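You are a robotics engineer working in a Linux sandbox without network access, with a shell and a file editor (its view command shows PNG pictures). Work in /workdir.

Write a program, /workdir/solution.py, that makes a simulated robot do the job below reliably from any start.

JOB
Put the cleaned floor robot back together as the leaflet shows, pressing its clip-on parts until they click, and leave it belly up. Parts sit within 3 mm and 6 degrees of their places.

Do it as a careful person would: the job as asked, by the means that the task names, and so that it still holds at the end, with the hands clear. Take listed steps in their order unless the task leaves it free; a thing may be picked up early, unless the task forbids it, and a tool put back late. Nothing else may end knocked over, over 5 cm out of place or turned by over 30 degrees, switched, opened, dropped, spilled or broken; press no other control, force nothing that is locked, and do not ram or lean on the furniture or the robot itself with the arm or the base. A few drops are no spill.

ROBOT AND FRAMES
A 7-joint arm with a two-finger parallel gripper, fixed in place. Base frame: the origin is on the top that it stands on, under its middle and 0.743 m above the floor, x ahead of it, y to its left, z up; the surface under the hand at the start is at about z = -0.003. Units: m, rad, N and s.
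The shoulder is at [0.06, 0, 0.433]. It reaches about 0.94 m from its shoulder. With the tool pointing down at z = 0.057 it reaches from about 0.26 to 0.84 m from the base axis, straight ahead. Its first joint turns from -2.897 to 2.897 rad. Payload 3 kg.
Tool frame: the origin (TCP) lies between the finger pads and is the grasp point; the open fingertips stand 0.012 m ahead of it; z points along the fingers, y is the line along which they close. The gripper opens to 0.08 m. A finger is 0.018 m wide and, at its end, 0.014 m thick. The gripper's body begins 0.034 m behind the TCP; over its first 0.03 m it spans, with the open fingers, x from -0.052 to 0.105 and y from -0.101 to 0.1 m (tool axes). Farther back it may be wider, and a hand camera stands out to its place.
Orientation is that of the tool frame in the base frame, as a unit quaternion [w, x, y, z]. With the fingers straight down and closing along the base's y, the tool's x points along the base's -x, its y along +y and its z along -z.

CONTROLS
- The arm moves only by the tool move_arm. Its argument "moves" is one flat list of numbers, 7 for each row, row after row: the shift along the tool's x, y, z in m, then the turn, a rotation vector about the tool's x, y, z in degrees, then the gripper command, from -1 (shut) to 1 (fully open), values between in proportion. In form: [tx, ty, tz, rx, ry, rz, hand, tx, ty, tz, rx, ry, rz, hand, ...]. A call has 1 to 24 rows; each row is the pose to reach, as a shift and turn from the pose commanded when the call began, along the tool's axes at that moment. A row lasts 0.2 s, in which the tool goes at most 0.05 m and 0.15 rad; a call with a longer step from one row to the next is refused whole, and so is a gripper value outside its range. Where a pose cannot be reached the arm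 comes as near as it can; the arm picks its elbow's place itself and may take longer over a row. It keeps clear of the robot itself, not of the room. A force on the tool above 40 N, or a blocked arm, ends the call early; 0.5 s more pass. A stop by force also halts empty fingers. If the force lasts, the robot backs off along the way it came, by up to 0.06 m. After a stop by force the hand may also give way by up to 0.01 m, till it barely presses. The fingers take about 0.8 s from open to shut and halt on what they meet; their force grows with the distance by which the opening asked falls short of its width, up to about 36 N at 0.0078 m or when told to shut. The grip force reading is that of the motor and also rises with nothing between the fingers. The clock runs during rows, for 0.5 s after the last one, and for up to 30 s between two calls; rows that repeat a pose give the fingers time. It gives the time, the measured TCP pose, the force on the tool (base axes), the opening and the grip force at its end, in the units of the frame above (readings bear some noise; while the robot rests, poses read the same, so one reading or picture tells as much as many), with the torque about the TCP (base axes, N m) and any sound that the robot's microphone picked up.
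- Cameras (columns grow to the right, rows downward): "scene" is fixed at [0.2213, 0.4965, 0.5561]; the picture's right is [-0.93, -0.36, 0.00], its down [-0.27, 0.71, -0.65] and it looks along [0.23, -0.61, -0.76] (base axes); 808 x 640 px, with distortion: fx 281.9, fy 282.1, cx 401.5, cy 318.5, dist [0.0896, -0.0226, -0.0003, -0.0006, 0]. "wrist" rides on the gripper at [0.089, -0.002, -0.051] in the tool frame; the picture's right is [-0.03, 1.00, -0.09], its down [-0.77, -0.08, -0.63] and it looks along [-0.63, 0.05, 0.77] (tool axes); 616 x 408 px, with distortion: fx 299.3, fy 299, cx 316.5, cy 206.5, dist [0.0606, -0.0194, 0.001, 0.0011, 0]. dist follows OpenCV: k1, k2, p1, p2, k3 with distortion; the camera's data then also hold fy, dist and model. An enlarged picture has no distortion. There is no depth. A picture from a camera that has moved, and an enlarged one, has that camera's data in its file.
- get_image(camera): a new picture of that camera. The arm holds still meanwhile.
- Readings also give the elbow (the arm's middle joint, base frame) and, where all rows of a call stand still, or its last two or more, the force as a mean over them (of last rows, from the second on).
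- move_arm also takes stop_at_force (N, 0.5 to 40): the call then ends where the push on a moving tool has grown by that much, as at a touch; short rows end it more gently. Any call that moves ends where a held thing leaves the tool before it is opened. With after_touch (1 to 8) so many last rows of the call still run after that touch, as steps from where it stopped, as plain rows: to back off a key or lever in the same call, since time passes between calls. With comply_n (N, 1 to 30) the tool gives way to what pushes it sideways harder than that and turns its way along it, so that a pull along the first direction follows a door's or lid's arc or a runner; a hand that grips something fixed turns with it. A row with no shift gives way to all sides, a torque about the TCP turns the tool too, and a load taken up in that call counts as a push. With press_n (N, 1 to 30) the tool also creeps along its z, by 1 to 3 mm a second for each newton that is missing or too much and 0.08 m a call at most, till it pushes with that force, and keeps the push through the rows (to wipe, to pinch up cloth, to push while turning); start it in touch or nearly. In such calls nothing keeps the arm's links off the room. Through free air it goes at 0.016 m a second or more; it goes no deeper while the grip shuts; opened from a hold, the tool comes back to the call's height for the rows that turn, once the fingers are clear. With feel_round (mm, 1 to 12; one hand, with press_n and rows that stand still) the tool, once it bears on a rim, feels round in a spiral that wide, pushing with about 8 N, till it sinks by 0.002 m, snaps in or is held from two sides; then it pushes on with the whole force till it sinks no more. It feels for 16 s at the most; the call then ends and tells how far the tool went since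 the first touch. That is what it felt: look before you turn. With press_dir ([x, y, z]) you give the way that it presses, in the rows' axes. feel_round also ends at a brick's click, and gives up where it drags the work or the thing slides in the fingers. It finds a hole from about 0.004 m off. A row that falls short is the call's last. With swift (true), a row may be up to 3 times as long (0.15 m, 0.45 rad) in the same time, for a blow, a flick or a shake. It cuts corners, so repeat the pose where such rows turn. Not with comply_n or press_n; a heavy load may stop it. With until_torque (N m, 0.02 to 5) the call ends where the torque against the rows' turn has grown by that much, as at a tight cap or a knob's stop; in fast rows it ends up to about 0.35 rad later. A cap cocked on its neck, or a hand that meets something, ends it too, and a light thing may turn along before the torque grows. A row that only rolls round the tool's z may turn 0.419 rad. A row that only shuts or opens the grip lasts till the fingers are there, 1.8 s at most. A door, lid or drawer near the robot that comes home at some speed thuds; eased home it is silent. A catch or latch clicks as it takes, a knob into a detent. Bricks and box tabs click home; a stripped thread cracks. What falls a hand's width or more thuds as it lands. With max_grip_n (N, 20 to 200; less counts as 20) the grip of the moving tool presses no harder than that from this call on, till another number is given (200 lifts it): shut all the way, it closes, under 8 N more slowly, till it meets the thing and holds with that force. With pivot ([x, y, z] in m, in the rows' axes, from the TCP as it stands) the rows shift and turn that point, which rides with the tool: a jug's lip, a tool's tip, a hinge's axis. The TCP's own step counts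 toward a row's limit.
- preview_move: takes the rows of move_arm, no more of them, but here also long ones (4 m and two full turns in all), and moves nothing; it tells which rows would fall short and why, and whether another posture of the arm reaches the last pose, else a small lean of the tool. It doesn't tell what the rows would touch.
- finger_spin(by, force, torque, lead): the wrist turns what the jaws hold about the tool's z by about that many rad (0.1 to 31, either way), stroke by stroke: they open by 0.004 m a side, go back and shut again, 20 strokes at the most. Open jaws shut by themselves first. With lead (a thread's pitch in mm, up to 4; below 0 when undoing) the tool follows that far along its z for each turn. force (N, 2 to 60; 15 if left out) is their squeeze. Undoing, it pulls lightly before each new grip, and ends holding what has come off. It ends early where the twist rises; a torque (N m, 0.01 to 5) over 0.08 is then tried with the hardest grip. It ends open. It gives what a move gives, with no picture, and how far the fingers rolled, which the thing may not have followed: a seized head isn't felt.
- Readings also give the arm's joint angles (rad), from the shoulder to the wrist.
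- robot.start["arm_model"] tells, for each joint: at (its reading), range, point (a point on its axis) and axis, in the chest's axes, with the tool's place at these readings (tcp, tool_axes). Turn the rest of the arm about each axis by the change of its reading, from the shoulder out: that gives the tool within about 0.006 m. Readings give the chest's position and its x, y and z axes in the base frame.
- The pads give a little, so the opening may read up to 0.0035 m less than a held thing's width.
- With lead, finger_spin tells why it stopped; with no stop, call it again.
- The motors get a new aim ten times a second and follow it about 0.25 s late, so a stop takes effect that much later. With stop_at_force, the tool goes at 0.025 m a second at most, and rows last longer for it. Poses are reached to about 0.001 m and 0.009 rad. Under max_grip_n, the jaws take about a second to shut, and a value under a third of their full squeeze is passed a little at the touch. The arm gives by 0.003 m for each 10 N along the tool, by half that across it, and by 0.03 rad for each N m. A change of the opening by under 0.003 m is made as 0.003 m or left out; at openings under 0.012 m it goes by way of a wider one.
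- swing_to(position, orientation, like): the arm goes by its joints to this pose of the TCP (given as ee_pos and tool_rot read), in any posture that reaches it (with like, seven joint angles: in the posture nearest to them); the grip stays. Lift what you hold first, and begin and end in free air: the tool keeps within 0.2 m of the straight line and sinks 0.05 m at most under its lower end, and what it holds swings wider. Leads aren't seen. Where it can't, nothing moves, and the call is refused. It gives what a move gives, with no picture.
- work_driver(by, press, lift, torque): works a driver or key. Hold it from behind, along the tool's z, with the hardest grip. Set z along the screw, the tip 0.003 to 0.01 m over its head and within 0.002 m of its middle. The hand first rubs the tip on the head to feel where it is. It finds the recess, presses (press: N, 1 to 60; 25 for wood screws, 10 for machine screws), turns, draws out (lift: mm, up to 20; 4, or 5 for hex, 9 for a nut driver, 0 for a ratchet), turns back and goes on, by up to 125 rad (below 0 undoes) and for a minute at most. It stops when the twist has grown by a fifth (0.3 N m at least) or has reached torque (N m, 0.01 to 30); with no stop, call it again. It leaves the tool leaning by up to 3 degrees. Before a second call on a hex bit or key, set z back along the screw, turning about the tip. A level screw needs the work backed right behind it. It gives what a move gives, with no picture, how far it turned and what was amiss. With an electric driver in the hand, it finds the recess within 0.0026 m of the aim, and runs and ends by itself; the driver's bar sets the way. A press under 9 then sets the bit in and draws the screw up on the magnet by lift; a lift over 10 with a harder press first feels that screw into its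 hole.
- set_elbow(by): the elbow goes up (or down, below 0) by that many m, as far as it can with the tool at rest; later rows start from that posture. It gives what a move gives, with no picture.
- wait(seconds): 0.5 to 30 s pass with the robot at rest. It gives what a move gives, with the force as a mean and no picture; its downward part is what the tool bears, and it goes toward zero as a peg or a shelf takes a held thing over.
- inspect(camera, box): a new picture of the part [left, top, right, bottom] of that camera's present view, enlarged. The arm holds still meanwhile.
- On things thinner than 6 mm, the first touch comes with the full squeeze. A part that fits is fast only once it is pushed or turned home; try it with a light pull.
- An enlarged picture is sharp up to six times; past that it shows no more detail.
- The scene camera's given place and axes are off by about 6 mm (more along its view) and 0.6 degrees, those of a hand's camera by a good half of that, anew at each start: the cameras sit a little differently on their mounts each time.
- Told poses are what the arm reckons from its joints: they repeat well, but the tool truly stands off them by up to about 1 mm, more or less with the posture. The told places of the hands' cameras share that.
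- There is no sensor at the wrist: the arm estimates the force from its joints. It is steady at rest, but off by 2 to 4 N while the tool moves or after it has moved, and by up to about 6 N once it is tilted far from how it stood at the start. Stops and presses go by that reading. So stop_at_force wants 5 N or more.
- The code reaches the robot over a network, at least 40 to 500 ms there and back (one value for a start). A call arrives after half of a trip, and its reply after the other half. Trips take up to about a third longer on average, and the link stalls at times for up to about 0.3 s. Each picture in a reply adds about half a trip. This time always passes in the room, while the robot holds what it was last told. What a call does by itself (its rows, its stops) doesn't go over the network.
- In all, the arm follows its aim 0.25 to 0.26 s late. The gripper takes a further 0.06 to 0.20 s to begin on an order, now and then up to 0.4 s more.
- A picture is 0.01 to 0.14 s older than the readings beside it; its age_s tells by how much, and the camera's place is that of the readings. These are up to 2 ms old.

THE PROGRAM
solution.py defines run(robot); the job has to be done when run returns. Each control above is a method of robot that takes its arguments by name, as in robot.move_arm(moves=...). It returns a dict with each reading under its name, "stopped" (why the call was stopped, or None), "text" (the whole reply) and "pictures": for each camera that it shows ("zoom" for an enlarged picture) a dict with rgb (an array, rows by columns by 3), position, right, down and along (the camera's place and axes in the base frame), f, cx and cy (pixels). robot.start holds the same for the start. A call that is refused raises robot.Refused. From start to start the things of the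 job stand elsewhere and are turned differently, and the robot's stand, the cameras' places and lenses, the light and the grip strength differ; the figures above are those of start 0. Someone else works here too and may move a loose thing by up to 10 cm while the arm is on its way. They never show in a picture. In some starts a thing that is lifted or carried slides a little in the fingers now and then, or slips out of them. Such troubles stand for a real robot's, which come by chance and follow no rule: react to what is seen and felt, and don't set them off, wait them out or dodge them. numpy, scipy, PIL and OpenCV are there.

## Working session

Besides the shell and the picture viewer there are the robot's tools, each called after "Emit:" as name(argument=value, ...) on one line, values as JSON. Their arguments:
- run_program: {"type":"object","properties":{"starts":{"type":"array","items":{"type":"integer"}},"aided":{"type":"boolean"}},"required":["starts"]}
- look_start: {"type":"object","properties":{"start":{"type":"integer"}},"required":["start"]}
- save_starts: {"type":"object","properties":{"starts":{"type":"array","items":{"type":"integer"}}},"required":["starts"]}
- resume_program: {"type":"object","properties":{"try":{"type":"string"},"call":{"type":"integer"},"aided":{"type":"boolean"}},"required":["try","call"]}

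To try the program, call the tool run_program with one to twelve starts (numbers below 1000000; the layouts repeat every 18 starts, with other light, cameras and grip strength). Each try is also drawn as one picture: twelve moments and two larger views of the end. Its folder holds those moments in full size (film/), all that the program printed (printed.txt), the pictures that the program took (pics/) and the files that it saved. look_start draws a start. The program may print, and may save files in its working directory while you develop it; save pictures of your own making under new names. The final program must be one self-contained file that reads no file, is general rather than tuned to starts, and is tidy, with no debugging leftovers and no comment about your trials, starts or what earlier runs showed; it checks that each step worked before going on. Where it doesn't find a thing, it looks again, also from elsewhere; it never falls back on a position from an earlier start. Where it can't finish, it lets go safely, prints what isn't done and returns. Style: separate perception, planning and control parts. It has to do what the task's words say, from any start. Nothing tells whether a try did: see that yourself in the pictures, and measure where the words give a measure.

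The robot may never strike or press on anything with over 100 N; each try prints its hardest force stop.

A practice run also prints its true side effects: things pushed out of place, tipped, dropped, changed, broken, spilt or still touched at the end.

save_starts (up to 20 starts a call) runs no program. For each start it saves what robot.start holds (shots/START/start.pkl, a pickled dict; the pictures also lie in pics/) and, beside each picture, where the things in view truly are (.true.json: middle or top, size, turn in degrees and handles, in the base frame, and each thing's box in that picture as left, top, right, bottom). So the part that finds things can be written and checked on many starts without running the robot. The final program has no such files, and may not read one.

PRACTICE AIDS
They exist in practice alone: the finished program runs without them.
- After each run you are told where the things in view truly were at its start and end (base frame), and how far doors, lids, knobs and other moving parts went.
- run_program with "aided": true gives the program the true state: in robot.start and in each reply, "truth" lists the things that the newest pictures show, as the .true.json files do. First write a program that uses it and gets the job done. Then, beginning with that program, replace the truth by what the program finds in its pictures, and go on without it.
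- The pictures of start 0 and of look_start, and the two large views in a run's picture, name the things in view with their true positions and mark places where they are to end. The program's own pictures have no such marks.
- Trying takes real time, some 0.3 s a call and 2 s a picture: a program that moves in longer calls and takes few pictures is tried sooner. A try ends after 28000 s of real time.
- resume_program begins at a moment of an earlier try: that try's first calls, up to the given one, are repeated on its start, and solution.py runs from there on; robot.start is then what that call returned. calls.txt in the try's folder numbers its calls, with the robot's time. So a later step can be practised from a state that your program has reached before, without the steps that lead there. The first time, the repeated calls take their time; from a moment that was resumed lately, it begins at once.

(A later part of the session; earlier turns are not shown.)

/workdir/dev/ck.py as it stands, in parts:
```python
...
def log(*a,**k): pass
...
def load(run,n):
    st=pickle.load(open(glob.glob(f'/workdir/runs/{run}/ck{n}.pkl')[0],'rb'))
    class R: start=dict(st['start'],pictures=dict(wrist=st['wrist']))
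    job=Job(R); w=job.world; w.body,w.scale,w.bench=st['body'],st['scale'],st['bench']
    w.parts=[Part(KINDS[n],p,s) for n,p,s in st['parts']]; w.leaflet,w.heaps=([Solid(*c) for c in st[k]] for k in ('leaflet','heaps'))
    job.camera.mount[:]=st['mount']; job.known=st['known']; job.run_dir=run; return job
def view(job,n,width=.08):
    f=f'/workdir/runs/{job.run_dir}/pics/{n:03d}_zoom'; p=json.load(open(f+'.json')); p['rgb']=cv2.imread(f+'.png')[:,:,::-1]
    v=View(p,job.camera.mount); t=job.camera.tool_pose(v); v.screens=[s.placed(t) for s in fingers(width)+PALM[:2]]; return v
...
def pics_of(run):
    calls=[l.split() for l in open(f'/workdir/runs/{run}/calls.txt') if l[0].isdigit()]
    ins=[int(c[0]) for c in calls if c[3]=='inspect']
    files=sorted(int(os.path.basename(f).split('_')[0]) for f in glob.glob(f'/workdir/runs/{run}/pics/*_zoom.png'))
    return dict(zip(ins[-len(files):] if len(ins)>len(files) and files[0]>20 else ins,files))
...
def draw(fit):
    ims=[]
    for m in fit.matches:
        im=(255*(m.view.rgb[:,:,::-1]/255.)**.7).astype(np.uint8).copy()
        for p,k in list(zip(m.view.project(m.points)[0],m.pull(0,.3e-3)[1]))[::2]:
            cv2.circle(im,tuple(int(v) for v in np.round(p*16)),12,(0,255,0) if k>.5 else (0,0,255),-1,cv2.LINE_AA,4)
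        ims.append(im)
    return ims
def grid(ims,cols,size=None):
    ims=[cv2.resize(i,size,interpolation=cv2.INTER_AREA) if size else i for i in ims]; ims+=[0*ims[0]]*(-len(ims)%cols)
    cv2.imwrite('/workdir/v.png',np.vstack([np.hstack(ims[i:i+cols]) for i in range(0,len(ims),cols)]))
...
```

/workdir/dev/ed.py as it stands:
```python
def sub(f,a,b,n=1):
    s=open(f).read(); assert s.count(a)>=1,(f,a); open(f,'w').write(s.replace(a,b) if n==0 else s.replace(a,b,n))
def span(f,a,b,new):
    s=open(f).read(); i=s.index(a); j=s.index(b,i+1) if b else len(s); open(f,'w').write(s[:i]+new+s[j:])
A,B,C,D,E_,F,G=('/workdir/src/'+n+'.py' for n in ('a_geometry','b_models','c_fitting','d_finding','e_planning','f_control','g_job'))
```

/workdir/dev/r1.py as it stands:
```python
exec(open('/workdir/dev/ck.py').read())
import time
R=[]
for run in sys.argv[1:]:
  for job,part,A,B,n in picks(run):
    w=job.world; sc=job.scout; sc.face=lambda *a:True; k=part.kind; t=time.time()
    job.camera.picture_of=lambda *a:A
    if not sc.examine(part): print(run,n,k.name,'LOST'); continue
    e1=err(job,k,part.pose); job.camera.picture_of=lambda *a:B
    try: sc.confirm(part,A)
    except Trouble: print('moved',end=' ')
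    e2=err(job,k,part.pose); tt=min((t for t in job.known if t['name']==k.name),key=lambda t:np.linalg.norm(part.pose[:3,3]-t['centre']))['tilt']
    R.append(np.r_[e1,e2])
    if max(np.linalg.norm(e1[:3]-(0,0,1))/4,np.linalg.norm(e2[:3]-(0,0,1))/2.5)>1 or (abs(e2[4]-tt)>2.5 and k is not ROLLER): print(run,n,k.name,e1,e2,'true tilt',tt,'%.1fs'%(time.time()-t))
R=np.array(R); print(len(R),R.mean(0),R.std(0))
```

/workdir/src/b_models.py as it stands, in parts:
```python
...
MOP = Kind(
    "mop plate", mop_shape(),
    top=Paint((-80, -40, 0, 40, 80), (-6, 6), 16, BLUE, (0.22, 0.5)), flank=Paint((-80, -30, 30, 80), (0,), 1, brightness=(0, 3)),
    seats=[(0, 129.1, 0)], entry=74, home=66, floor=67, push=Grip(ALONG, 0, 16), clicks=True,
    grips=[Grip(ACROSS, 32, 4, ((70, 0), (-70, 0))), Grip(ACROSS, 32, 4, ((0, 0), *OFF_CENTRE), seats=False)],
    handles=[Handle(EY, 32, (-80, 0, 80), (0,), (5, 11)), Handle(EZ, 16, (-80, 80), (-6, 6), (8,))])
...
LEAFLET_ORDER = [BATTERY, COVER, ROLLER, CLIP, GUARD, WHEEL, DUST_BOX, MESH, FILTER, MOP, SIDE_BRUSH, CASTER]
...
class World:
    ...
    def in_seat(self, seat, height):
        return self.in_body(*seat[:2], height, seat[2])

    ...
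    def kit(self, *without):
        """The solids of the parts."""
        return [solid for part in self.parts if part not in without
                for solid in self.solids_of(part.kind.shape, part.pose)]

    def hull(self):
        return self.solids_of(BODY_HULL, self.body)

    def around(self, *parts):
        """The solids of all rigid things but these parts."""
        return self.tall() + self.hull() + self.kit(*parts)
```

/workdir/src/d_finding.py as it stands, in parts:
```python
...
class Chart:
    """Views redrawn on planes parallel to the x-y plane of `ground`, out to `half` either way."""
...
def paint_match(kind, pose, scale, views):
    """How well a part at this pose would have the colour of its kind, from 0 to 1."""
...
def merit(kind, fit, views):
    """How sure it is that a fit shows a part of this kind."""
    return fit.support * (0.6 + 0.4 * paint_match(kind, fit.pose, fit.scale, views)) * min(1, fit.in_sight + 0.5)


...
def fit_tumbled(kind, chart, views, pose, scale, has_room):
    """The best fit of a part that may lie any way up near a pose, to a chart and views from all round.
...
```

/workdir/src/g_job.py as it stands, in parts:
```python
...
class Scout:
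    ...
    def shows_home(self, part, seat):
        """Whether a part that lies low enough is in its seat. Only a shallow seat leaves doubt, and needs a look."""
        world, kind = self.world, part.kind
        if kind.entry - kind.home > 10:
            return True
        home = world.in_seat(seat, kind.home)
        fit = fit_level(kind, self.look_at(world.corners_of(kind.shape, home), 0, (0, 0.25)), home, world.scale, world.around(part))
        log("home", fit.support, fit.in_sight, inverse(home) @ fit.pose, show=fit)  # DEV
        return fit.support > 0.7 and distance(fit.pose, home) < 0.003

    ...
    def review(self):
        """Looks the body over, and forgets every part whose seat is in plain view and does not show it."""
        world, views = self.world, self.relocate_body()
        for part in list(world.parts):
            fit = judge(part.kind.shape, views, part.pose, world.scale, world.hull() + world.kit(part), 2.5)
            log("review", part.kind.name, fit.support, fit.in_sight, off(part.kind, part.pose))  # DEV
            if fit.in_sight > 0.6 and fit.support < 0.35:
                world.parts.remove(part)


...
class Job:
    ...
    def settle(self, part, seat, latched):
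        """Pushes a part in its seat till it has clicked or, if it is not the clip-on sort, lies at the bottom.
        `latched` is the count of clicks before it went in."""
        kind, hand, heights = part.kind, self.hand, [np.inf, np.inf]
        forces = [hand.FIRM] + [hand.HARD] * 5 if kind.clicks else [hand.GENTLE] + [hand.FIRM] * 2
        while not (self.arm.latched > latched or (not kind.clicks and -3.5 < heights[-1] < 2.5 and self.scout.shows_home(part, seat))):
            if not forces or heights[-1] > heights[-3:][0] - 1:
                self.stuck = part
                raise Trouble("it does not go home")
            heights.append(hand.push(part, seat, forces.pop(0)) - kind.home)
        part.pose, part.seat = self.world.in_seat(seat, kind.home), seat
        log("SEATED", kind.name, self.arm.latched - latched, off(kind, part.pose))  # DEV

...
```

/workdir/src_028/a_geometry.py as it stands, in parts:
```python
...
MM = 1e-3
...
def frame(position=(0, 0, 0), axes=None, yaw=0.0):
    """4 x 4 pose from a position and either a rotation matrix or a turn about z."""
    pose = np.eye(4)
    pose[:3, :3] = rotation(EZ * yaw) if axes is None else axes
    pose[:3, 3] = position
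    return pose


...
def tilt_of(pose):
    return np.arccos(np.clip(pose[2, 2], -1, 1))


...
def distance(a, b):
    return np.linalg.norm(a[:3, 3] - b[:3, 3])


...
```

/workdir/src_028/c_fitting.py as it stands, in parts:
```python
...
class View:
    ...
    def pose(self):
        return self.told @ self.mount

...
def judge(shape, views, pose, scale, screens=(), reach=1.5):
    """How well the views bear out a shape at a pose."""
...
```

```bash
cd /workdir && cat dev/aid.py dev/devlog.py dev/ck.py dev/topple.py lg; cat > /tmp/e.py <<'EOF'
exec(open('/workdir/dev/ed.py').read())
sub(G,"part.kind, self.hand, [np.inf, np.inf]","part.kind, self.hand, [np.inf] * 3")
sub(G,"heights[-3:][0] - 1","heights[-3] - 1")
sub(G,"return fit.support > 0.7 and distance(fit.pose, home) < 0.003","return not fit.matches or (fit.support > 0.7 and distance(fit.pose, home) < 0.003)")
EOF
python3 /tmp/e.py; python3 build.py aid devlog; (time python3 dev/r1.py 028_start12 028_start57 028_start13 028_start68 > /tmp/r1a.txt 2>&1 &) ; time python3 dev/r1.py 028_start56 028_start69 028_start62 026_start4 > /tmp/r1b.txt 2>&1; cat /tmp/r1a.txt /tmp/r1b.txt
```

```text
KINDS = {k.name: k for k in LEAFLET_ORDER}
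HEIGHT = {"battery pack":38,"battery cover":15,"brush roller":32,"axle clip":18,"brush guard":23,"wheel module":66,"dust box":46,"mesh screen":18,"pleated filter":17,"mop plate":16,"side brush":16,"ball caster":32.4}
def true_pose(t, s):
    k = KINDS[t['name']]; yaw = np.radians(t['yaw']) + (np.pi/2 if k in (CLIP, WHEEL) else 0)
    return frame(t['centre'], yaw=yaw) @ frame(np.array([-11.6 if k is SIDE_BRUSH else 0, 0, -HEIGHT[k.name]/2])*MM*s)
def true_world(T, w=None):
    w = w or World(); b = T[0]; w.scale = b['size'][0]/.301
    w.body = frame((*b['centre'][:2], b['foot_top_z'][0]), yaw=np.radians(b['yaw']))
    w.parts = [Part(KINDS[t['name']], true_pose(t, w.scale)) for t in T if t['name'] in KINDS]
    return w
# ---- development only ----
import time as _time, pickle as _pickle, os as _os, traceback as _tb
_LOG = open('log.txt', 'w'); _N = [0, 0.0, 0]; _T0 = _time.time()
def _fmt(v):
    if isinstance(v, np.ndarray) and v.shape == (4, 4):
        return '<%.1f %.1f %.1f|%.1f %.1f %.1f>' % (*v[:3, 3] * 1e3, *np.degrees(rotation_vector(v[:3, :3])))
    if isinstance(v, np.ndarray): return '[' + ' '.join('%.3g' % x for x in v.ravel()) + ']'
    if isinstance(v, (float, np.floating)): return '%.4g' % v if abs(v) >= 10 else '%.3g' % v
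    return str(v)
def log(*a, show=None):
    tag = ''
    if show is not None and show.matches:
        _N[2] += 1; tag = ' #%d' % _N[2]; ims = []
        for m in show.matches:
            im = (255 * (m.view.rgb[:, :, ::-1] / 255.) ** .7).astype(np.uint8).copy()
            for p, k in zip(m.view.project(m.points)[0], m.pull(0, .3e-3)[1]):
                cv2.circle(im, tuple(int(v) for v in np.round(p * 16)), 18, (0, 255, 0) if k > .5 else (0, 0, 255), -1, cv2.LINE_AA, 4)
            ims.append(im)
        h = max(i.shape[0] for i in ims)
        cv2.imwrite('fit%03d.jpg' % _N[2], np.hstack([np.pad(i, ((0, h - i.shape[0]), (0, 4), (0, 0))) for i in ims[-4:]]), [cv2.IMWRITE_JPEG_QUALITY, 80])
    print('%d %.0f:' % (_N[0], _N[1]), *map(_fmt, a), tag, file=_LOG, flush=True)
class _Spy:
    def __init__(s, r): s.r = r; s.start = r.start; s.Refused = r.Refused; s.known = []; s.job = None; _SPY.append(s); _note(s, r.start.get('truth'))
    def __getattr__(s, n):
        def call(**k):
            rep = getattr(s.r, n)(**k); _N[0] += 1; _N[1] = rep.get('time_s', _N[1]); _note(s, rep.get('truth')); s.last = rep
            known = ('time_s', 'ee_pos', 'tool_rot', 'contact_force', 'moment', 'width', 'grasp_force', 'joint', 'elbow', 'chest', 'truth', 'mean force', 'stops so far')
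            extra = [l for l in rep['text'].split('\n') if not l.startswith(known)]
            if extra and n != 'inspect': log('  >', ' | '.join(extra).replace('the force on the tool changed by as much as was asked', 'touch').split('; the commanded')[0][:200])
            return rep
        return call
_SPY = []
def off(kind, pose):
    T = _SPY[0].known; s = T[0]['size'][0] / .301 if T else 1
    P = [true_pose(t, s) for t in T if t['name'] == kind.name]
    if not P: return '-'
    p = min(P, key=lambda p: distance(p, pose)); d = (inverse(p) @ pose)[:3, 3] * 1e3
    return '{%.1f %.1f %.1f|%.0f t%.0f}' % (*d, np.degrees(wrap(yaw_of(pose) - yaw_of(p), 2 * np.pi if kind is ROLLER else kind.period)), np.degrees(tilt_of(pose)))
def _note(spy, truth):
    for t in truth or []:
        same = [u for u in spy.known if u['name'] == t['name']]
        if 'centre' not in t or (t['name'] not in KINDS and t['name'] != 'floor robot body'): continue
        seen = [u['centre'] for u in truth if u['name'] == t['name'] and u is not t]
        dist = lambda u: np.linalg.norm(np.subtract(u['centre'], t['centre'])) + (u['centre'] in seen)
        u = min(same, key=dist, default=None); n = len(KINDS[t['name']].seats) if t['name'] in KINDS else 1
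        if u is None or (len(same) < n and dist(u) > .12): spy.known.append(dict(t)); continue
        job = getattr(spy, 'job', None); held = job and job.hand.load and job.hand.load.kind.name == t['name']
        if dist(u) > .0025 and not held: log('  ~ moved', t['name'], np.subtract(t['centre'], u['centre']) * 1e3, t['yaw'] - u['yaw'])
        u.update(centre=t['centre'], yaw=t['yaw'])
def checkpoint(job):
    w = job.world; job.arm.robot.job = job; pack = lambda L: [(s.pose, s.half, s.cylinder) for s in L]
    st = dict(body=w.body, scale=w.scale, parts=[(p.kind.name, p.pose, p.seat) for p in w.parts], leaflet=pack(w.leaflet), heaps=pack(w.heaps), bench=w.bench, lost=job.lost_at, tumbled=[k.name for k in w.tumbled],
              mount=job.camera.mount, goal=job.arm.goal, opening=job.arm.opening, start={k: v for k, v in job.arm.robot.start.items() if k != 'pictures'}, wrist=job.camera.lens, n=_N[0], known=job.arm.robot.known)
    st['wrist'] = dict(st['wrist'], rgb=np.zeros(st['wrist']['rgb'].shape[:2] + (0,)))
    _pickle.dump(st, open('ck%d.pkl' % _N[0], 'wb')); log('---- checkpoint')
def _resume(robot, path):
    st = _pickle.load(open(path, 'rb')); now = robot.start; robot.start = dict(st['start'], pictures=dict(wrist=st['wrist'])); job = Job(robot); job.arm._read(dict(now, stopped=None)); _N[0] = st['n']
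    w = job.world; w.body, w.scale, w.bench, job.lost_at, robot.known = st['body'], st['scale'], st['bench'], st['lost'], st['known']
    w.parts = [Part(KINDS[n], p, s) for n, p, s in st['parts']]; w.leaflet, w.heaps = ([Solid(*c) for c in st[k]] for k in ('leaflet', 'heaps'))
    job.camera.mount[:] = st['mount']; job.arm.goal, job.arm.opening = st['goal'], st['opening']
    w.tumbled = {KINDS[n] for n in st.get('tumbled', ())}
    job.scout.survey = lambda: None; job.run()
_run = run
def run(robot):
    try: _resume(_Spy(robot), RESUME) if RESUME else _run(_Spy(robot))
    except Exception: log(' | '.join(l.strip() for l in _tb.format_exc().splitlines() if l.startswith('  File') or not l.startswith(' ')).replace('File "solution.py", line',''))
    log('real time', _time.time() - _T0, 'cpu', _time.process_time())
import pickle,glob,sys,json
exec(''.join(open(f).read() for f in sorted(glob.glob('/workdir/src/[a-z]_*.py')))); exec(open('/workdir/dev/aid.py').read())
np.set_printoptions(precision=3,suppress=True,linewidth=160)
def log(*a,**k): pass
def off(*a): return ''
def load(run,n):
    st=pickle.load(open(glob.glob(f'/workdir/runs/{run}/ck{n}.pkl')[0],'rb'))
    class R: start=dict(st['start'],pictures=dict(wrist=st['wrist']))
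    job=Job(R); w=job.world; w.body,w.scale,w.bench=st['body'],st['scale'],st['bench']
    w.parts=[Part(KINDS[n],p,s) for n,p,s in st['parts']]; w.leaflet,w.heaps=([Solid(*c) for c in st[k]] for k in ('leaflet','heaps'))
    job.camera.mount[:]=st['mount']; job.known=st['known']; job.run_dir=run; return job
def view(job,n,width=.08):
    f=f'/workdir/runs/{job.run_dir}/pics/{n:03d}_zoom'; p=json.load(open(f+'.json')); p['rgb']=cv2.imread(f+'.png')[:,:,::-1]
    v=View(p,job.camera.mount); t=job.camera.tool_pose(v); v.screens=[s.placed(t) for s in fingers(width)+PALM[:2]]; return v
def err(job,kind,pose):
    P=[true_pose(t,job.world.scale) for t in job.known if t['name']==kind.name]
    p=min(P,key=lambda p:distance(p,pose)); return np.round(np.r_[(inverse(p)@pose)[:3,3]*1e3,np.degrees(wrap(yaw_of(pose)-yaw_of(p),kind.period)),np.degrees(tilt_of(pose))],1)
import re,os
def pics_of(run):
    calls=[l.split() for l in open(f'/workdir/runs/{run}/calls.txt') if l[0].isdigit()]
    ins=[int(c[0]) for c in calls if c[3]=='inspect']
    files=sorted(int(os.path.basename(f).split('_')[0]) for f in glob.glob(f'/workdir/runs/{run}/pics/*_zoom.png'))
    return dict(zip(ins[-len(files):] if len(ins)>len(files) and files[0]>20 else ins,files))
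def views_at(job,pm,n,width=.08):
    V=[]
    while n in pm: V.insert(0,view(job,pm[n],width)); n-=1
    return V
def picks(run):
    pm=pics_of(run); ck=ex=None
    for l in open(f'/workdir/runs/{run}/log.txt'):
        n=int(l.split()[0])
        if 'checkpoint' in l: ck=n; moved=False
        if '~ moved' in l: moved=True
        if m:=re.search(r'examined ([a-z ]+) ',l): ex=(n,KINDS[m[1]])
        if 'confirm' in l and not moved and n in pm:
            job=load(run,ck); A,B=views_at(job,pm,ex[0]),views_at(job,pm,n); t=job.camera.tool_pose(B[0])
            L=job.world.loose(ex[1])
            if L: yield job,min(L,key=lambda p:distance(p.pose,t)),A,B,n
def draw(fit):
    ims=[]
    for m in fit.matches:
        im=(255*(m.view.rgb[:,:,::-1]/255.)**.7).astype(np.uint8).copy()
        for p,k in list(zip(m.view.project(m.points)[0],m.pull(0,.3e-3)[1]))[::2]:
            cv2.circle(im,tuple(int(v) for v in np.round(p*16)),12,(0,255,0) if k>.5 else (0,0,255),-1,cv2.LINE_AA,4)
        ims.append(im)
    return ims
def grid(ims,cols,size=None):
    ims=[cv2.resize(i,size,interpolation=cv2.INTER_AREA) if size else i for i in ims]; ims+=[0*ims[0]]*(-len(ims)%cols)
    cv2.imwrite('/workdir/v.png',np.vstack([np.hstack(ims[i:i+cols]) for i in range(0,len(ims),cols)]))
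def holds(run):
    """in-hand events: job, kind, views, n, previous-log"""
    pm=pics_of(run)
    for l in open(f'/workdir/runs/{run}/log.txt'):
        n=int(l.split()[0])
        if 'checkpoint' in l: ck=n
        if m:=re.search(r'grasp ([a-z ]+) ',l): k=KINDS[m[1]]
        if m:=re.search(r'gripped (\S+)',l): wd=float(m[1])
        if 'in hand' in l and n in pm: yield (lambda ck=ck,n=n,wd=wd:(j:=load(run,ck),views_at(j,pm,n,wd))),k,n,l
def _assemble(job):
    w, hand, arm, P, sc = job.world, job.hand, job.arm, job.planner, job.scout
    spy = arm.robot; spy.job = job; rng = np.random.default_rng(int(abs(w.body[0, 3]) * 1e5)); out = []
    for kind in (CLIP, BATTERY, CASTER, SIDE_BRUSH, WHEEL, DUST_BOX, MESH, FILTER, COVER, GUARD, MOP, CLIP, SIDE_BRUSH):
        try:
            part = w.loose(kind)[0]; views = sc.examine(part)
            if not views: continue
            g = P.choose_grasp(part, part.pose); job.pick(part, g, views); at = part.pose[:3, 3]
            for _ in range(400):
                ax = unit([*rng.normal(size=2), 0]); ang = rng.uniform(1.4, 2.3)
                tool = frame(at * (1, 1, 0) + (*rng.normal(size=2) * .03, rng.uniform(.08, .17)), rotation(ax * ang) @ rotation(EZ * rng.uniform(0, 7)) @ DOWN)
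                k = P.kinematics; q = None
                for post in (0,):
                    q = k.solve(tool, post)
                if q is not None and clearance(transform(tool, PALM_SKIN), P.obstacles(part)) > .02 and k.forearm(q)[:, 2].min() > .1 and P.route(arm.joints, Stance(tool, q), arm.width, None, part): break
            else: tool = shifted(arm.goal, .1 * EZ); q = k.solve(tool)
            hand.travel(Stance(tool, q)); hand.load = None; arm.set_jaws(.08); log('dropped', kind.name, ang)
            arm.move(shifted(arm.goal, .08 * EZ)); w.parts.remove(part)
            sc.face(tool[:3, 3] * (1, 1, 0), .45); job.camera.shoot((0, 0, 616, 408))
            T = [t for t in spy.last['truth'] if t['name'] == kind.name]
            t = min(T, key=lambda t: np.linalg.norm(tool[:2, 3] - t['centre'][:2]) - .2 * (t['tilt'] > 30)); log(t); V = []
            for h in (0, 1.7, -1.7):
                az = np.arctan2(t['centre'][1], t['centre'][0] - .06)
                if sc.face(np.array(t['centre']), .24, az + h, (.5, .25)): V += job.camera.picture_of(np.array(t['centre']) + np.array(list(product((-1, 1), (-1, 1), (-.2, .2)))) * max(t['size']) * .5, 20, 700)
            out.append((kind.name, t, [(dict(rgb=v.rgb, f=v.f, cx=v.centre[0], cy=v.centre[1], position=v.told[:3, 3], right=v.told[:3, 0], down=v.told[:3, 1], along=v.told[:3, 2])) for v in V], job.camera.mount, w.scale, w.body))
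            _pickle.dump(out, open('toppled.pkl', 'wb'))
            w.heaps.append(Solid(frame(t['centre']), np.array([.02, .02, (t['foot_top_z'][1] - t['foot_top_z'][0]) / 2])))
        except (Trouble, IndexError, ValueError, AttributeError) as e:
            log('skip', kind.name, e); hand.load = None; arm.set_jaws(.08); arm.move(shifted(arm.goal, .05 * EZ))
    w.heaps = [h for h in w.heaps if h.cylinder]; checkpoint(job); raise Trouble('enough')
Job.assemble = _assemble
#!/bin/bash
# lg [run-glob] [grep]
d=$(ls -d /workdir/runs/*$1 | tail -1); sed 's/mean force: \[[^]]*\] *|\? *//; s/stops so far: [0-9]*, the hardest at [0-9.]* N *|\? *//; s/; the commanded pose.*//; s/the force on the tool changed by as much as was asked/touch/; s/-0\.0\b/0/g; s/\b0\.0\b/0/g' $d/log.txt | grep -v '> *$' | grep -E "${2:-.}" | cut -c1-${3:-220}
2356 lines
028_start69 279 wheel module [ 2.1  2.2 -7.7  0.5  0.2] [-0.9  0.4  1.1  0.5  0.1] true tilt 0 4.2s
028_start69 341 dust box [ 3.2  0.8  0.7 -0.   5.7] [3.1 0.8 0.4 0.2 6.1] true tilt 7 6.0s
028_start62 277 dust box [ 1.4  1.8 -0.6 -0.   4.7] [2.  2.  0.  0.2 5.3] true tilt 6 5.6s
64 [ 0.069  0.117  0.208 -0.033  0.672  0.048  0.092  0.273 -0.225  0.68 ] [0.761 0.734 1.312 0.802 1.578 0.714 0.621 0.722 2.02  1.559]
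real	5m54.912s
user	5m51.100s
sys	0m0.351s
```

```bash
cd /workdir && sleep 30; cat /tmp/r1a.txt; cat dev/u1.py; ./lg 028_start62 . 170 | tail -70
```

```text
028_start12 268 brush guard [-0.4  0.3  0.4  0.4  0.1] [-0.4  0.2  0.6  0.4  0.2] true tilt 6 13.1s
028_start57 339 wheel module [-0.6  0.3  0.5  0.5  0. ] [-2.9 -0.3  1.6  0.3  2.2] true tilt 0 5.1s
moved 028_start57 354 wheel module [-19.1  -2.4  45.1   0.4   5.7] [-19.1  -2.4  45.1   0.4   5.7] true tilt 0 4.1s
028_start68 319 wheel module [ 3.6  1.7 -7.5  0.3  0.1] [0.6 0.1 0.3 0.3 0. ] true tilt 0 4.3s
63 [-0.298 -0.2    1.146 -0.002  0.494 -0.376 -0.217  1.283 -0.144  0.59 ] [2.504 0.708 5.716 2.071 1.53  2.461 0.624 5.592 2.486 1.596]
exec(open('dev/ck.py').read()); import time
ims=[]
for s in (41,44,49):
    n=int(glob.glob(f'runs/023_start{s}/ck*.pkl')[0].split('ck')[-1][:-4]); job=load(f'023_start{s}',n); w=job.world; w.parts=[]
    for i,(name,t,P,m,sc,b) in enumerate(pickle.load(open(f'runs/023_start{s}/toppled.pkl','rb'))):
        if len(P)<2 or (len(sys.argv)>1 and not re.search(sys.argv[1],f'{s}/{i} {name} t{t["tilt"]}')): continue
        k=KINDS[name]; V=[View(p,m) for p in P]; w.tumbled={k}; t0=time.time()
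        for v in V: v.screens=[q.placed(job.camera.tool_pose(v)) for q in fingers(.08)+PALM[:2]]
        g=frame((t['centre'][0]+.01,t['centre'][1]-.008,t['foot_top_z'][0]+.005))
        f=fit_tumbled(k,Chart(V[:1],g,(.13,.13),1.5*MM,w.tall()+w.hull()),V,g,sc,w.has_room)
        print(s,i,name,'true',t['tilt'],'fit',round(np.degrees(tilt_of(f.pose))),((w.core_of(k,f.pose)-t['centre'])*1e3).round(),round(merit(k,f,V),2),round(f.support,2),round(time.time()-t0),flush=True)
        ims+=draw(f)[:2]
grid(ims,6,(320,213))
332 554: in hand 0.983 0.695 <0.2 0 -0.1|-0.1 0.1 -0.2> {0.6 -0.1 0.8|-0 t0}  #55
336 559: in hand 0.977 0.751 <0 0 -0.1|-0.1 0.1 0> {-0.1 -0.2 1.2|0 t0}  #56
336 559: body 0.995 0.042 <0.3 0 -0.1|0 0 0.1> 2  #57
338 564:   at 71.74 for 72 [-0.4 -0.6 1] 
338 564: release at 71.74 0 
343 571:   > stopped in row 6: touch 
344 573:   > stopped in row 8: touch 
344 573: pushed pleated filter -0.647 [-1 1.2 3.3] 
345 574: SEATED pleated filter 0 {0.5 -0.8 0.4|0 t0} 
345 574: ---- checkpoint 
348 579: examined mop plate 0.91 0.91 1 {0.1 0.2 0.7|-0 t0}  #58
348 579: grasp mop plate 0.153 0.0811 True 0.0317 0.048 
350 585: confirm 0.918 0.964 0.814 {-0.1 0.4 1.1|-0 t0}  #59
354 592: gripped 0.0312 0.0317 [-0.8 0.9 0.5] 
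356 594: in hand 0.704 0.203 <-11.7 0 -0.9|0 -27.6 0> {15.4 0.2 65.8|-0 t28}  #60
357 595:   > stopped in row 1: the held thing left the tool 
357 595: TROUBLE mop plate it slipped out of the fingers 
366 605: relocated 0.973 <-0.4 0.2 0|0 -0.1 -0.1>  #61
366 605: ---- checkpoint 
371 609: doubtful mop plate 0.977 {0.5 -0.6 7.0|-0 t7} 
381 648: examined mop plate 0.923 0.923 1 {0.5 0.2 0.6|-0 t0}  #62
391 686: examined mop plate 0.924 0.924 1 {0.7 0.1 0.7|-0 t0}  #63
391 686: grasp mop plate 0.566 0.494 True 0.0317 0.048 
393 705: confirm 0.926 0.946 0.819 {0.6 0.2 0.8|-0 t0}  #64
397 714: gripped 0.0312 0.0317 [-0.5 0.8 1.7] 
399 715: in hand 0.976 0.336 <0.5 0 0.1|0 0 0> {-0.7 0.2 0.3|-0 t0}  #65
401 719:   > stopped: the held thing left the tool 
401 719: TROUBLE mop plate it slipped out of the fingers 
410 728: relocated 0.977 <0 -0.1 0|0 0 0>  #66
410 728: ---- checkpoint 
420 759: doubtful mop plate 0.986 {143.6 -97.8 -85.2|-14 t173} 
432 799: examined mop plate 0.529 0.882 1 {146.0 -98.2 -105.6|-14 t5}  #67
432 799: doubtful mop plate 0.932 {197.6 38.9 69.3|-77 t90} 
443 833: examined mop plate 0.409 0.409 0.656 {204.7 43.5 -30.2|81 t162}  #68
443 833: doubtful mop plate 0.907 {179.8 -110.0 -101.7|-13 t160} 
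454 867: examined mop plate 0.492 0.821 0.934 {108.6 -89.1 -106.2|-14 t5}  #69
454 867: doubtful mop plate 0.848 {178.2 -71.0 3.8|-18 t156} 
465 899: examined mop plate 0.495 0.495 1 {165.2 -95.8 -20.2|-14 t173}  #70
505 1138: doubtful mop plate 0.987 {146.1 -98.6 -87.8|-14 t178} 
517 1177: examined mop plate 0.535 0.892 1 {145.8 -98.4 -105.9|-14 t4}  #71
517 1177: doubtful mop plate 0.959 {342.2 -141.2 -17.6|-20 t151} 
530 1217: examined mop plate 0.575 0.575 0.995 {240.6 -149.4 38.9|-11 t144}  #72
530 1217: doubtful mop plate 0.925 {203.5 68.9 73.6|-86 t90} 
540 1251: examined mop plate 0.542 0.542 1 {211.5 116.6 -13.0|81 t175}  #73
540 1251: doubtful mop plate 0.919 {305.6 -92.0 91.6|-49 t90} 
550 1286: examined mop plate 0.444 0.444 1 {326.8 -76.6 47.8|-10 t178}  #74
661 1736: doubtful mop plate 0.93 {763.1 -354.5 -127.3|72 t180} 
674 1775: examined mop plate 0.384 0.538 1 {774.1 -343.4 -109.9|72 t38}  #75
674 1775: doubtful mop plate 0.914 {797.7 -269.2 -143.3|72 t175} 
685 1813: examined mop plate 0.489 0.656 0.968 {797.7 -242.9 -120.4|72 t12}  #76
685 1813: doubtful mop plate 0.871 {137.1 -137.8 -94.3|-15 t91} 
685 1813: doubtful mop plate 0.854 {817.6 -206.0 -96.2|72 t170} 
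695 1852: examined mop plate 0.516 0.516 1 {812.7 -205.8 -93.1|72 t176}  #77
707 1899: doubtful mop plate 0.987 {143.7 -97.7 -85.9|-14 t173} 
719 1934: examined mop plate 0.531 0.886 1 {145.9 -98.2 -105.6|-14 t5}  #78
719 1934: doubtful mop plate 0.887 {159.5 -99.7 -45.6|-16 t147} 
731 1968: examined mop plate 0.88 0.88 1 {145.8 -99.0 -92.3|-14 t180}  #79
743 2002: examined mop plate 0.529 0.882 1 {146.1 -98.2 -105.6|-14 t5}  #80
748 2025: doubtful mop plate 0.983 {143.3 -97.6 -84.6|-13 t172} 
760 2067: examined mop plate 0.533 0.888 1 {145.9 -98.2 -105.6|-14 t5}  #81
760 2067: doubtful mop plate 0.814 {134.2 -59.9 -42.9|-18 t90} 
771 2103: examined mop plate 0.773 0.773 1 {145.6 -98.8 -92.5|-14 t175}  #82
783 2137: examined mop plate 0.529 0.882 1 {145.9 -98.5 -106.2|-14 t5}  #83
789 2156: doubtful mop plate 0.991 {143.4 -97.6 -85.5|-14 t173} 
802 2204: examined mop plate 0.53 0.884 1 {145.9 -98.3 -105.9|-14 t5}  #84
802 2204: doubtful mop plate 0.822 {179.9 -105.9 -71.8|-13 t164} 
815 2243: examined mop plate 0.866 0.866 1 {145.9 -99.0 -92.4|-14 t180}  #85
829 2286: examined mop plate 0.529 0.881 1 {145.8 -98.4 -106.1|-14 t4}  #86
829 2286: GAVE UP the mop plate is nowhere to be seen 
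829 2286: real time 3661 cpu 1214 
```

```bash
cd /workdir && cat > dev/u3.py <<'EOF'
exec(open('dev/ck.py').read()); import time
run='028_start62'; pm=pics_of(run); job=load(run,410); w=job.world; w.tumbled={MOP}
calls=[l.split() for l in open(f'/workdir/runs/{run}/calls.txt') if l[0].isdigit()]
ims=[]
for a,b in ((421,432),(506,517)):
    groups=[];cur=[]
    for n in range(a,b+1):
        if n in pm: cur.append(view(job,pm[n]))
        elif cur: groups.append(cur);cur=[]
    groups.append(cur); V=sum(groups,[]); print([len(g) for g in groups])
    # rough position: where the first view looks
    v=groups[0][0]; P=np.mean([g.pose[:3,3]+g.pose[:3,2]*(g.pose[2,3]-0.008)/-g.pose[2,2] for g in groups[0]],0)
    g=frame((*P[:2],w.body[2,3]-0.004)); t0=time.time()
    ch=Chart(groups[0],g,(.13,.13),1.5*MM,w.around())
    f=fit_tumbled(MOP,ch,V,g,w.scale,w.has_room)
    print(f.pose[:3,3],np.degrees(tilt_of(f.pose)),merit(MOP,f,V),f.support,f.evidence,time.time()-t0)
    ims+=draw(f)[:6]
grid(ims,4,(400,266))
EOF
python3 dev/u3.py
```

```text
[2, 1, 1, 1, 1]
[ 0.57  -0.086  0.014] 179.24362686267474 0.844578915514469 0.844578915514469 646.4245393491382 16.66341495513916
[2, 1, 1, 1, 1]
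[ 0.57  -0.086  0.014] 179.22535118664632 0.8762285200842258 0.8762285200842258 696.911847470211 17.512422800064087
```

```bash
cd /workdir && (timeout 570 python3 dev/u1.py '^41|^44' > /tmp/u1.txt 2>&1; cat /tmp/u1.txt)
```

```text
41 0 axle clip true 90 fit 90 [-0. -1.  2.] 0.97 0.97 5
41 1 battery pack true 86 fit 85 [-0. -0.  1.] 0.92 0.92 6
41 2 ball caster true 91 fit 92 [-0.  0.  2.] 0.95 0.95 4
41 3 side brush true 180 fit 180 [-1. 11.  1.] 0.93 0.93 7
41 4 wheel module true 90 fit 89 [-0. -1.  1.] 0.94 0.94 6
41 5 dust box true 0 fit 0 [ 0. -0.  2.] 0.95 0.95 6
41 6 mesh screen true 54 fit 54 [-0. -1.  1.] 0.96 0.96 5
41 7 pleated filter true 90 fit 90 [ 0. -1.  2.] 0.93 0.93 7
41 8 battery cover true 9 fit 9 [-0. -1.  1.] 0.94 0.94 6
41 9 brush guard true 0 fit 0 [-0. -0.  2.] 0.9 0.9 15
41 10 mop plate true 4 fit 4 [-0. -0.  1.] 0.94 0.94 9
41 11 side brush true 0 fit 0 [ 6. -9.  1.] 0.91 0.91 9
44 0 axle clip true 90 fit 89 [ 1.  1. -2.] 0.97 0.97 5
44 1 battery pack true 90 fit 89 [ 0. -0. -1.] 0.84 0.84 5
44 2 ball caster true 91 fit 91 [ 0.  0. -1.] 0.93 0.93 5
44 3 side brush true 20 fit 20 [ -5. -10.  -0.] 0.91 0.91 7
44 4 wheel module true 0 fit 0 [ 1. -1. -2.] 0.92 0.92 7
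44 5 dust box true 9 fit 9 [ 1.  1. -3.] 0.89 0.89 9
44 6 mesh screen true 10 fit 10 [ 1. -1. -1.] 0.95 0.95 8
44 7 pleated filter true 90 fit 90 [ 1. -0. -2.] 0.88 0.9 8
44 8 battery cover true 0 fit 0 [-0. -1. -1.] 0.85 0.85 8
44 9 brush guard true 0 fit 0 [ 1.  1. -2.] 0.85 0.85 18
44 10 mop plate true 17 fit 14 [ 1. -1. -2.] 0.91 0.91 10
44 11 axle clip true 90 fit 91 [ 0.  1. -2.] 0.88 0.88 4
44 12 side brush true 0 fit 0 [ 6. -9. -2.] 0.91 0.91 7
```

```bash
cd /workdir && cat > dev/v1.py <<'EOF'
exec(open('dev/ck.py').read())
for run in sys.argv[1:]:
    pm=pics_of(run); L=open(f'runs/{run}/log.txt').read().split('\n')
    R=[int(l.split()[0]) for l in L if ' review ' in l]
    if not R: continue
    ck=max(int(l.split()[0]) for l in L if 'checkpoint' in l and int(l.split()[0])<R[0])
    job=load(run,ck); w=job.world; V=[view(job,pm[n]) for n in range(R[0]-12,R[0]+1) if n in pm and n>R[0]-12]
    V=[v for v in V if v.pose[2,3]>0.33]; out=[]
    for p in w.parts:
        if not p.seat: p.pose=w.in_seat(p.kind.seats[0],p.kind.home)
    for p in sorted(w.parts,key=lambda p:LEAFLET_ORDER.index(p.kind)):
        f=judge(p.kind.shape,V,p.pose,w.scale,w.hull()+w.kit(p),2.5)
        out.append('%s %.2f/%.2f/%.2f'%(p.kind.name.split()[-1][:4],f.in_sight,f.support,paint_match(p.kind,p.pose,w.scale,V)))
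    print(run,len(V),' '.join(o for o in out if float(o.split()[1].split('/')[0])>.45).replace('0.','.'))
EOF
python3 dev/v1.py 028_start12 028_start13 028_start56 028_start68 028_start69 026_start4 026_start10 025_start2 025_start6
```

```text
028_start12 3 cove 1.00/.92/1.00 roll .72/.89/1.00 clip .82/.68/1.00 clip .82/.63/1.00 guar 1.00/.81/1.00 modu .73/.94/1.00 modu .73/.93/1.00 filt 1.00/.67/.33 plat .78/.86/.80 brus 1.00/.86/1.00 brus 1.00/.80/1.00 cast .76/.82/1.00
028_start13 2 cove 1.00/.92/1.00 roll .73/.63/1.00 clip .82/.65/1.00 clip .82/.72/1.00 guar 1.00/.87/1.00 modu .73/.69/1.00 modu .73/.91/.99 filt 1.00/.91/1.00 plat .78/.86/1.00 brus 1.00/.77/1.00 brus 1.00/.89/1.00 cast .75/.85/1.00
028_start56 3 cove 1.00/.85/1.00 roll .73/.77/.99 clip .82/.59/1.00 clip .82/.67/1.00 guar 1.00/.89/1.00 modu .73/.79/1.00 modu .73/.89/1.00 filt 1.00/.76/1.00 plat .78/.79/1.00 brus 1.00/.72/1.00 brus 1.00/.82/1.00 cast .75/.72/1.00
028_start68 3 cove 1.00/.89/1.00 roll .71/.55/1.00 clip .82/.67/1.00 clip .82/.74/1.00 guar 1.00/.94/1.00 modu .73/.93/1.00 modu .73/.85/1.00 filt 1.00/.94/1.00 plat .78/.90/1.00 brus 1.00/.83/1.00 brus 1.00/.92/1.00 cast .76/.87/1.00
028_start69 3 cove 1.00/.91/.98 roll .73/.72/1.00 clip .82/.74/1.00 clip .82/.70/1.00 guar 1.00/.94/1.00 modu .73/.94/.89 modu .73/.91/.98 filt 1.00/.92/1.00 plat .78/.91/.99 brus 1.00/.84/1.00 brus 1.00/.90/1.00 cast .76/.71/1.00
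026_start4 3 cove 1.00/.94/1.00 roll .73/.68/1.00 clip .82/.71/1.00 clip .82/.68/1.00 guar 1.00/.91/1.00 modu .73/.90/1.00 modu .72/.95/1.00 filt 1.00/.92/1.00 plat .78/.94/1.00 brus 1.00/.83/1.00 brus 1.00/.87/1.00 cast .76/.68/1.00
026_start10 2 cove 1.00/.86/1.00 roll .72/.84/.89 clip .82/.67/1.00 clip .82/.64/1.00 guar 1.00/.92/1.00 modu .73/.86/1.00 modu .73/.82/1.00 filt 1.00/.91/1.00 plat .78/.85/1.00 brus 1.00/.77/1.00 brus 1.00/.74/1.00 cast .76/.77/1.00
025_start6 3 cove 1.00/.93/1.00 roll .71/.72/1.00 clip .82/.74/1.00 clip .82/.68/1.00 guar 1.00/.89/1.00 modu .73/.90/1.00 modu .73/.93/1.00 filt 1.00/.78/1.00 plat .78/.85/1.00 brus 1.00/.84/1.00 brus 1.00/.87/1.00 cast .76/.90/1.00
```

```bash
cd /workdir && cat > /tmp/e.py <<'EOF'
exec(open('/workdir/dev/ed.py').read())
sub(G,"if fit.in_sight > 0.6 and fit.support < 0.35:","if fit.in_sight > 0.6 and fit.support * paint_match(part.kind, part.pose, world.scale, views) < 0.35:")
EOF
python3 /tmp/e.py; grep -n "in_sight > 0.6" src/g_job.py; python3 build.py aid devlog; rm -rf src_029; cp -r src src_029
```

```text
228:            if fit.in_sight > 0.6 and fit.support * paint_match(part.kind, part.pose, world.scale, views) < 0.35:
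2356 lines
```

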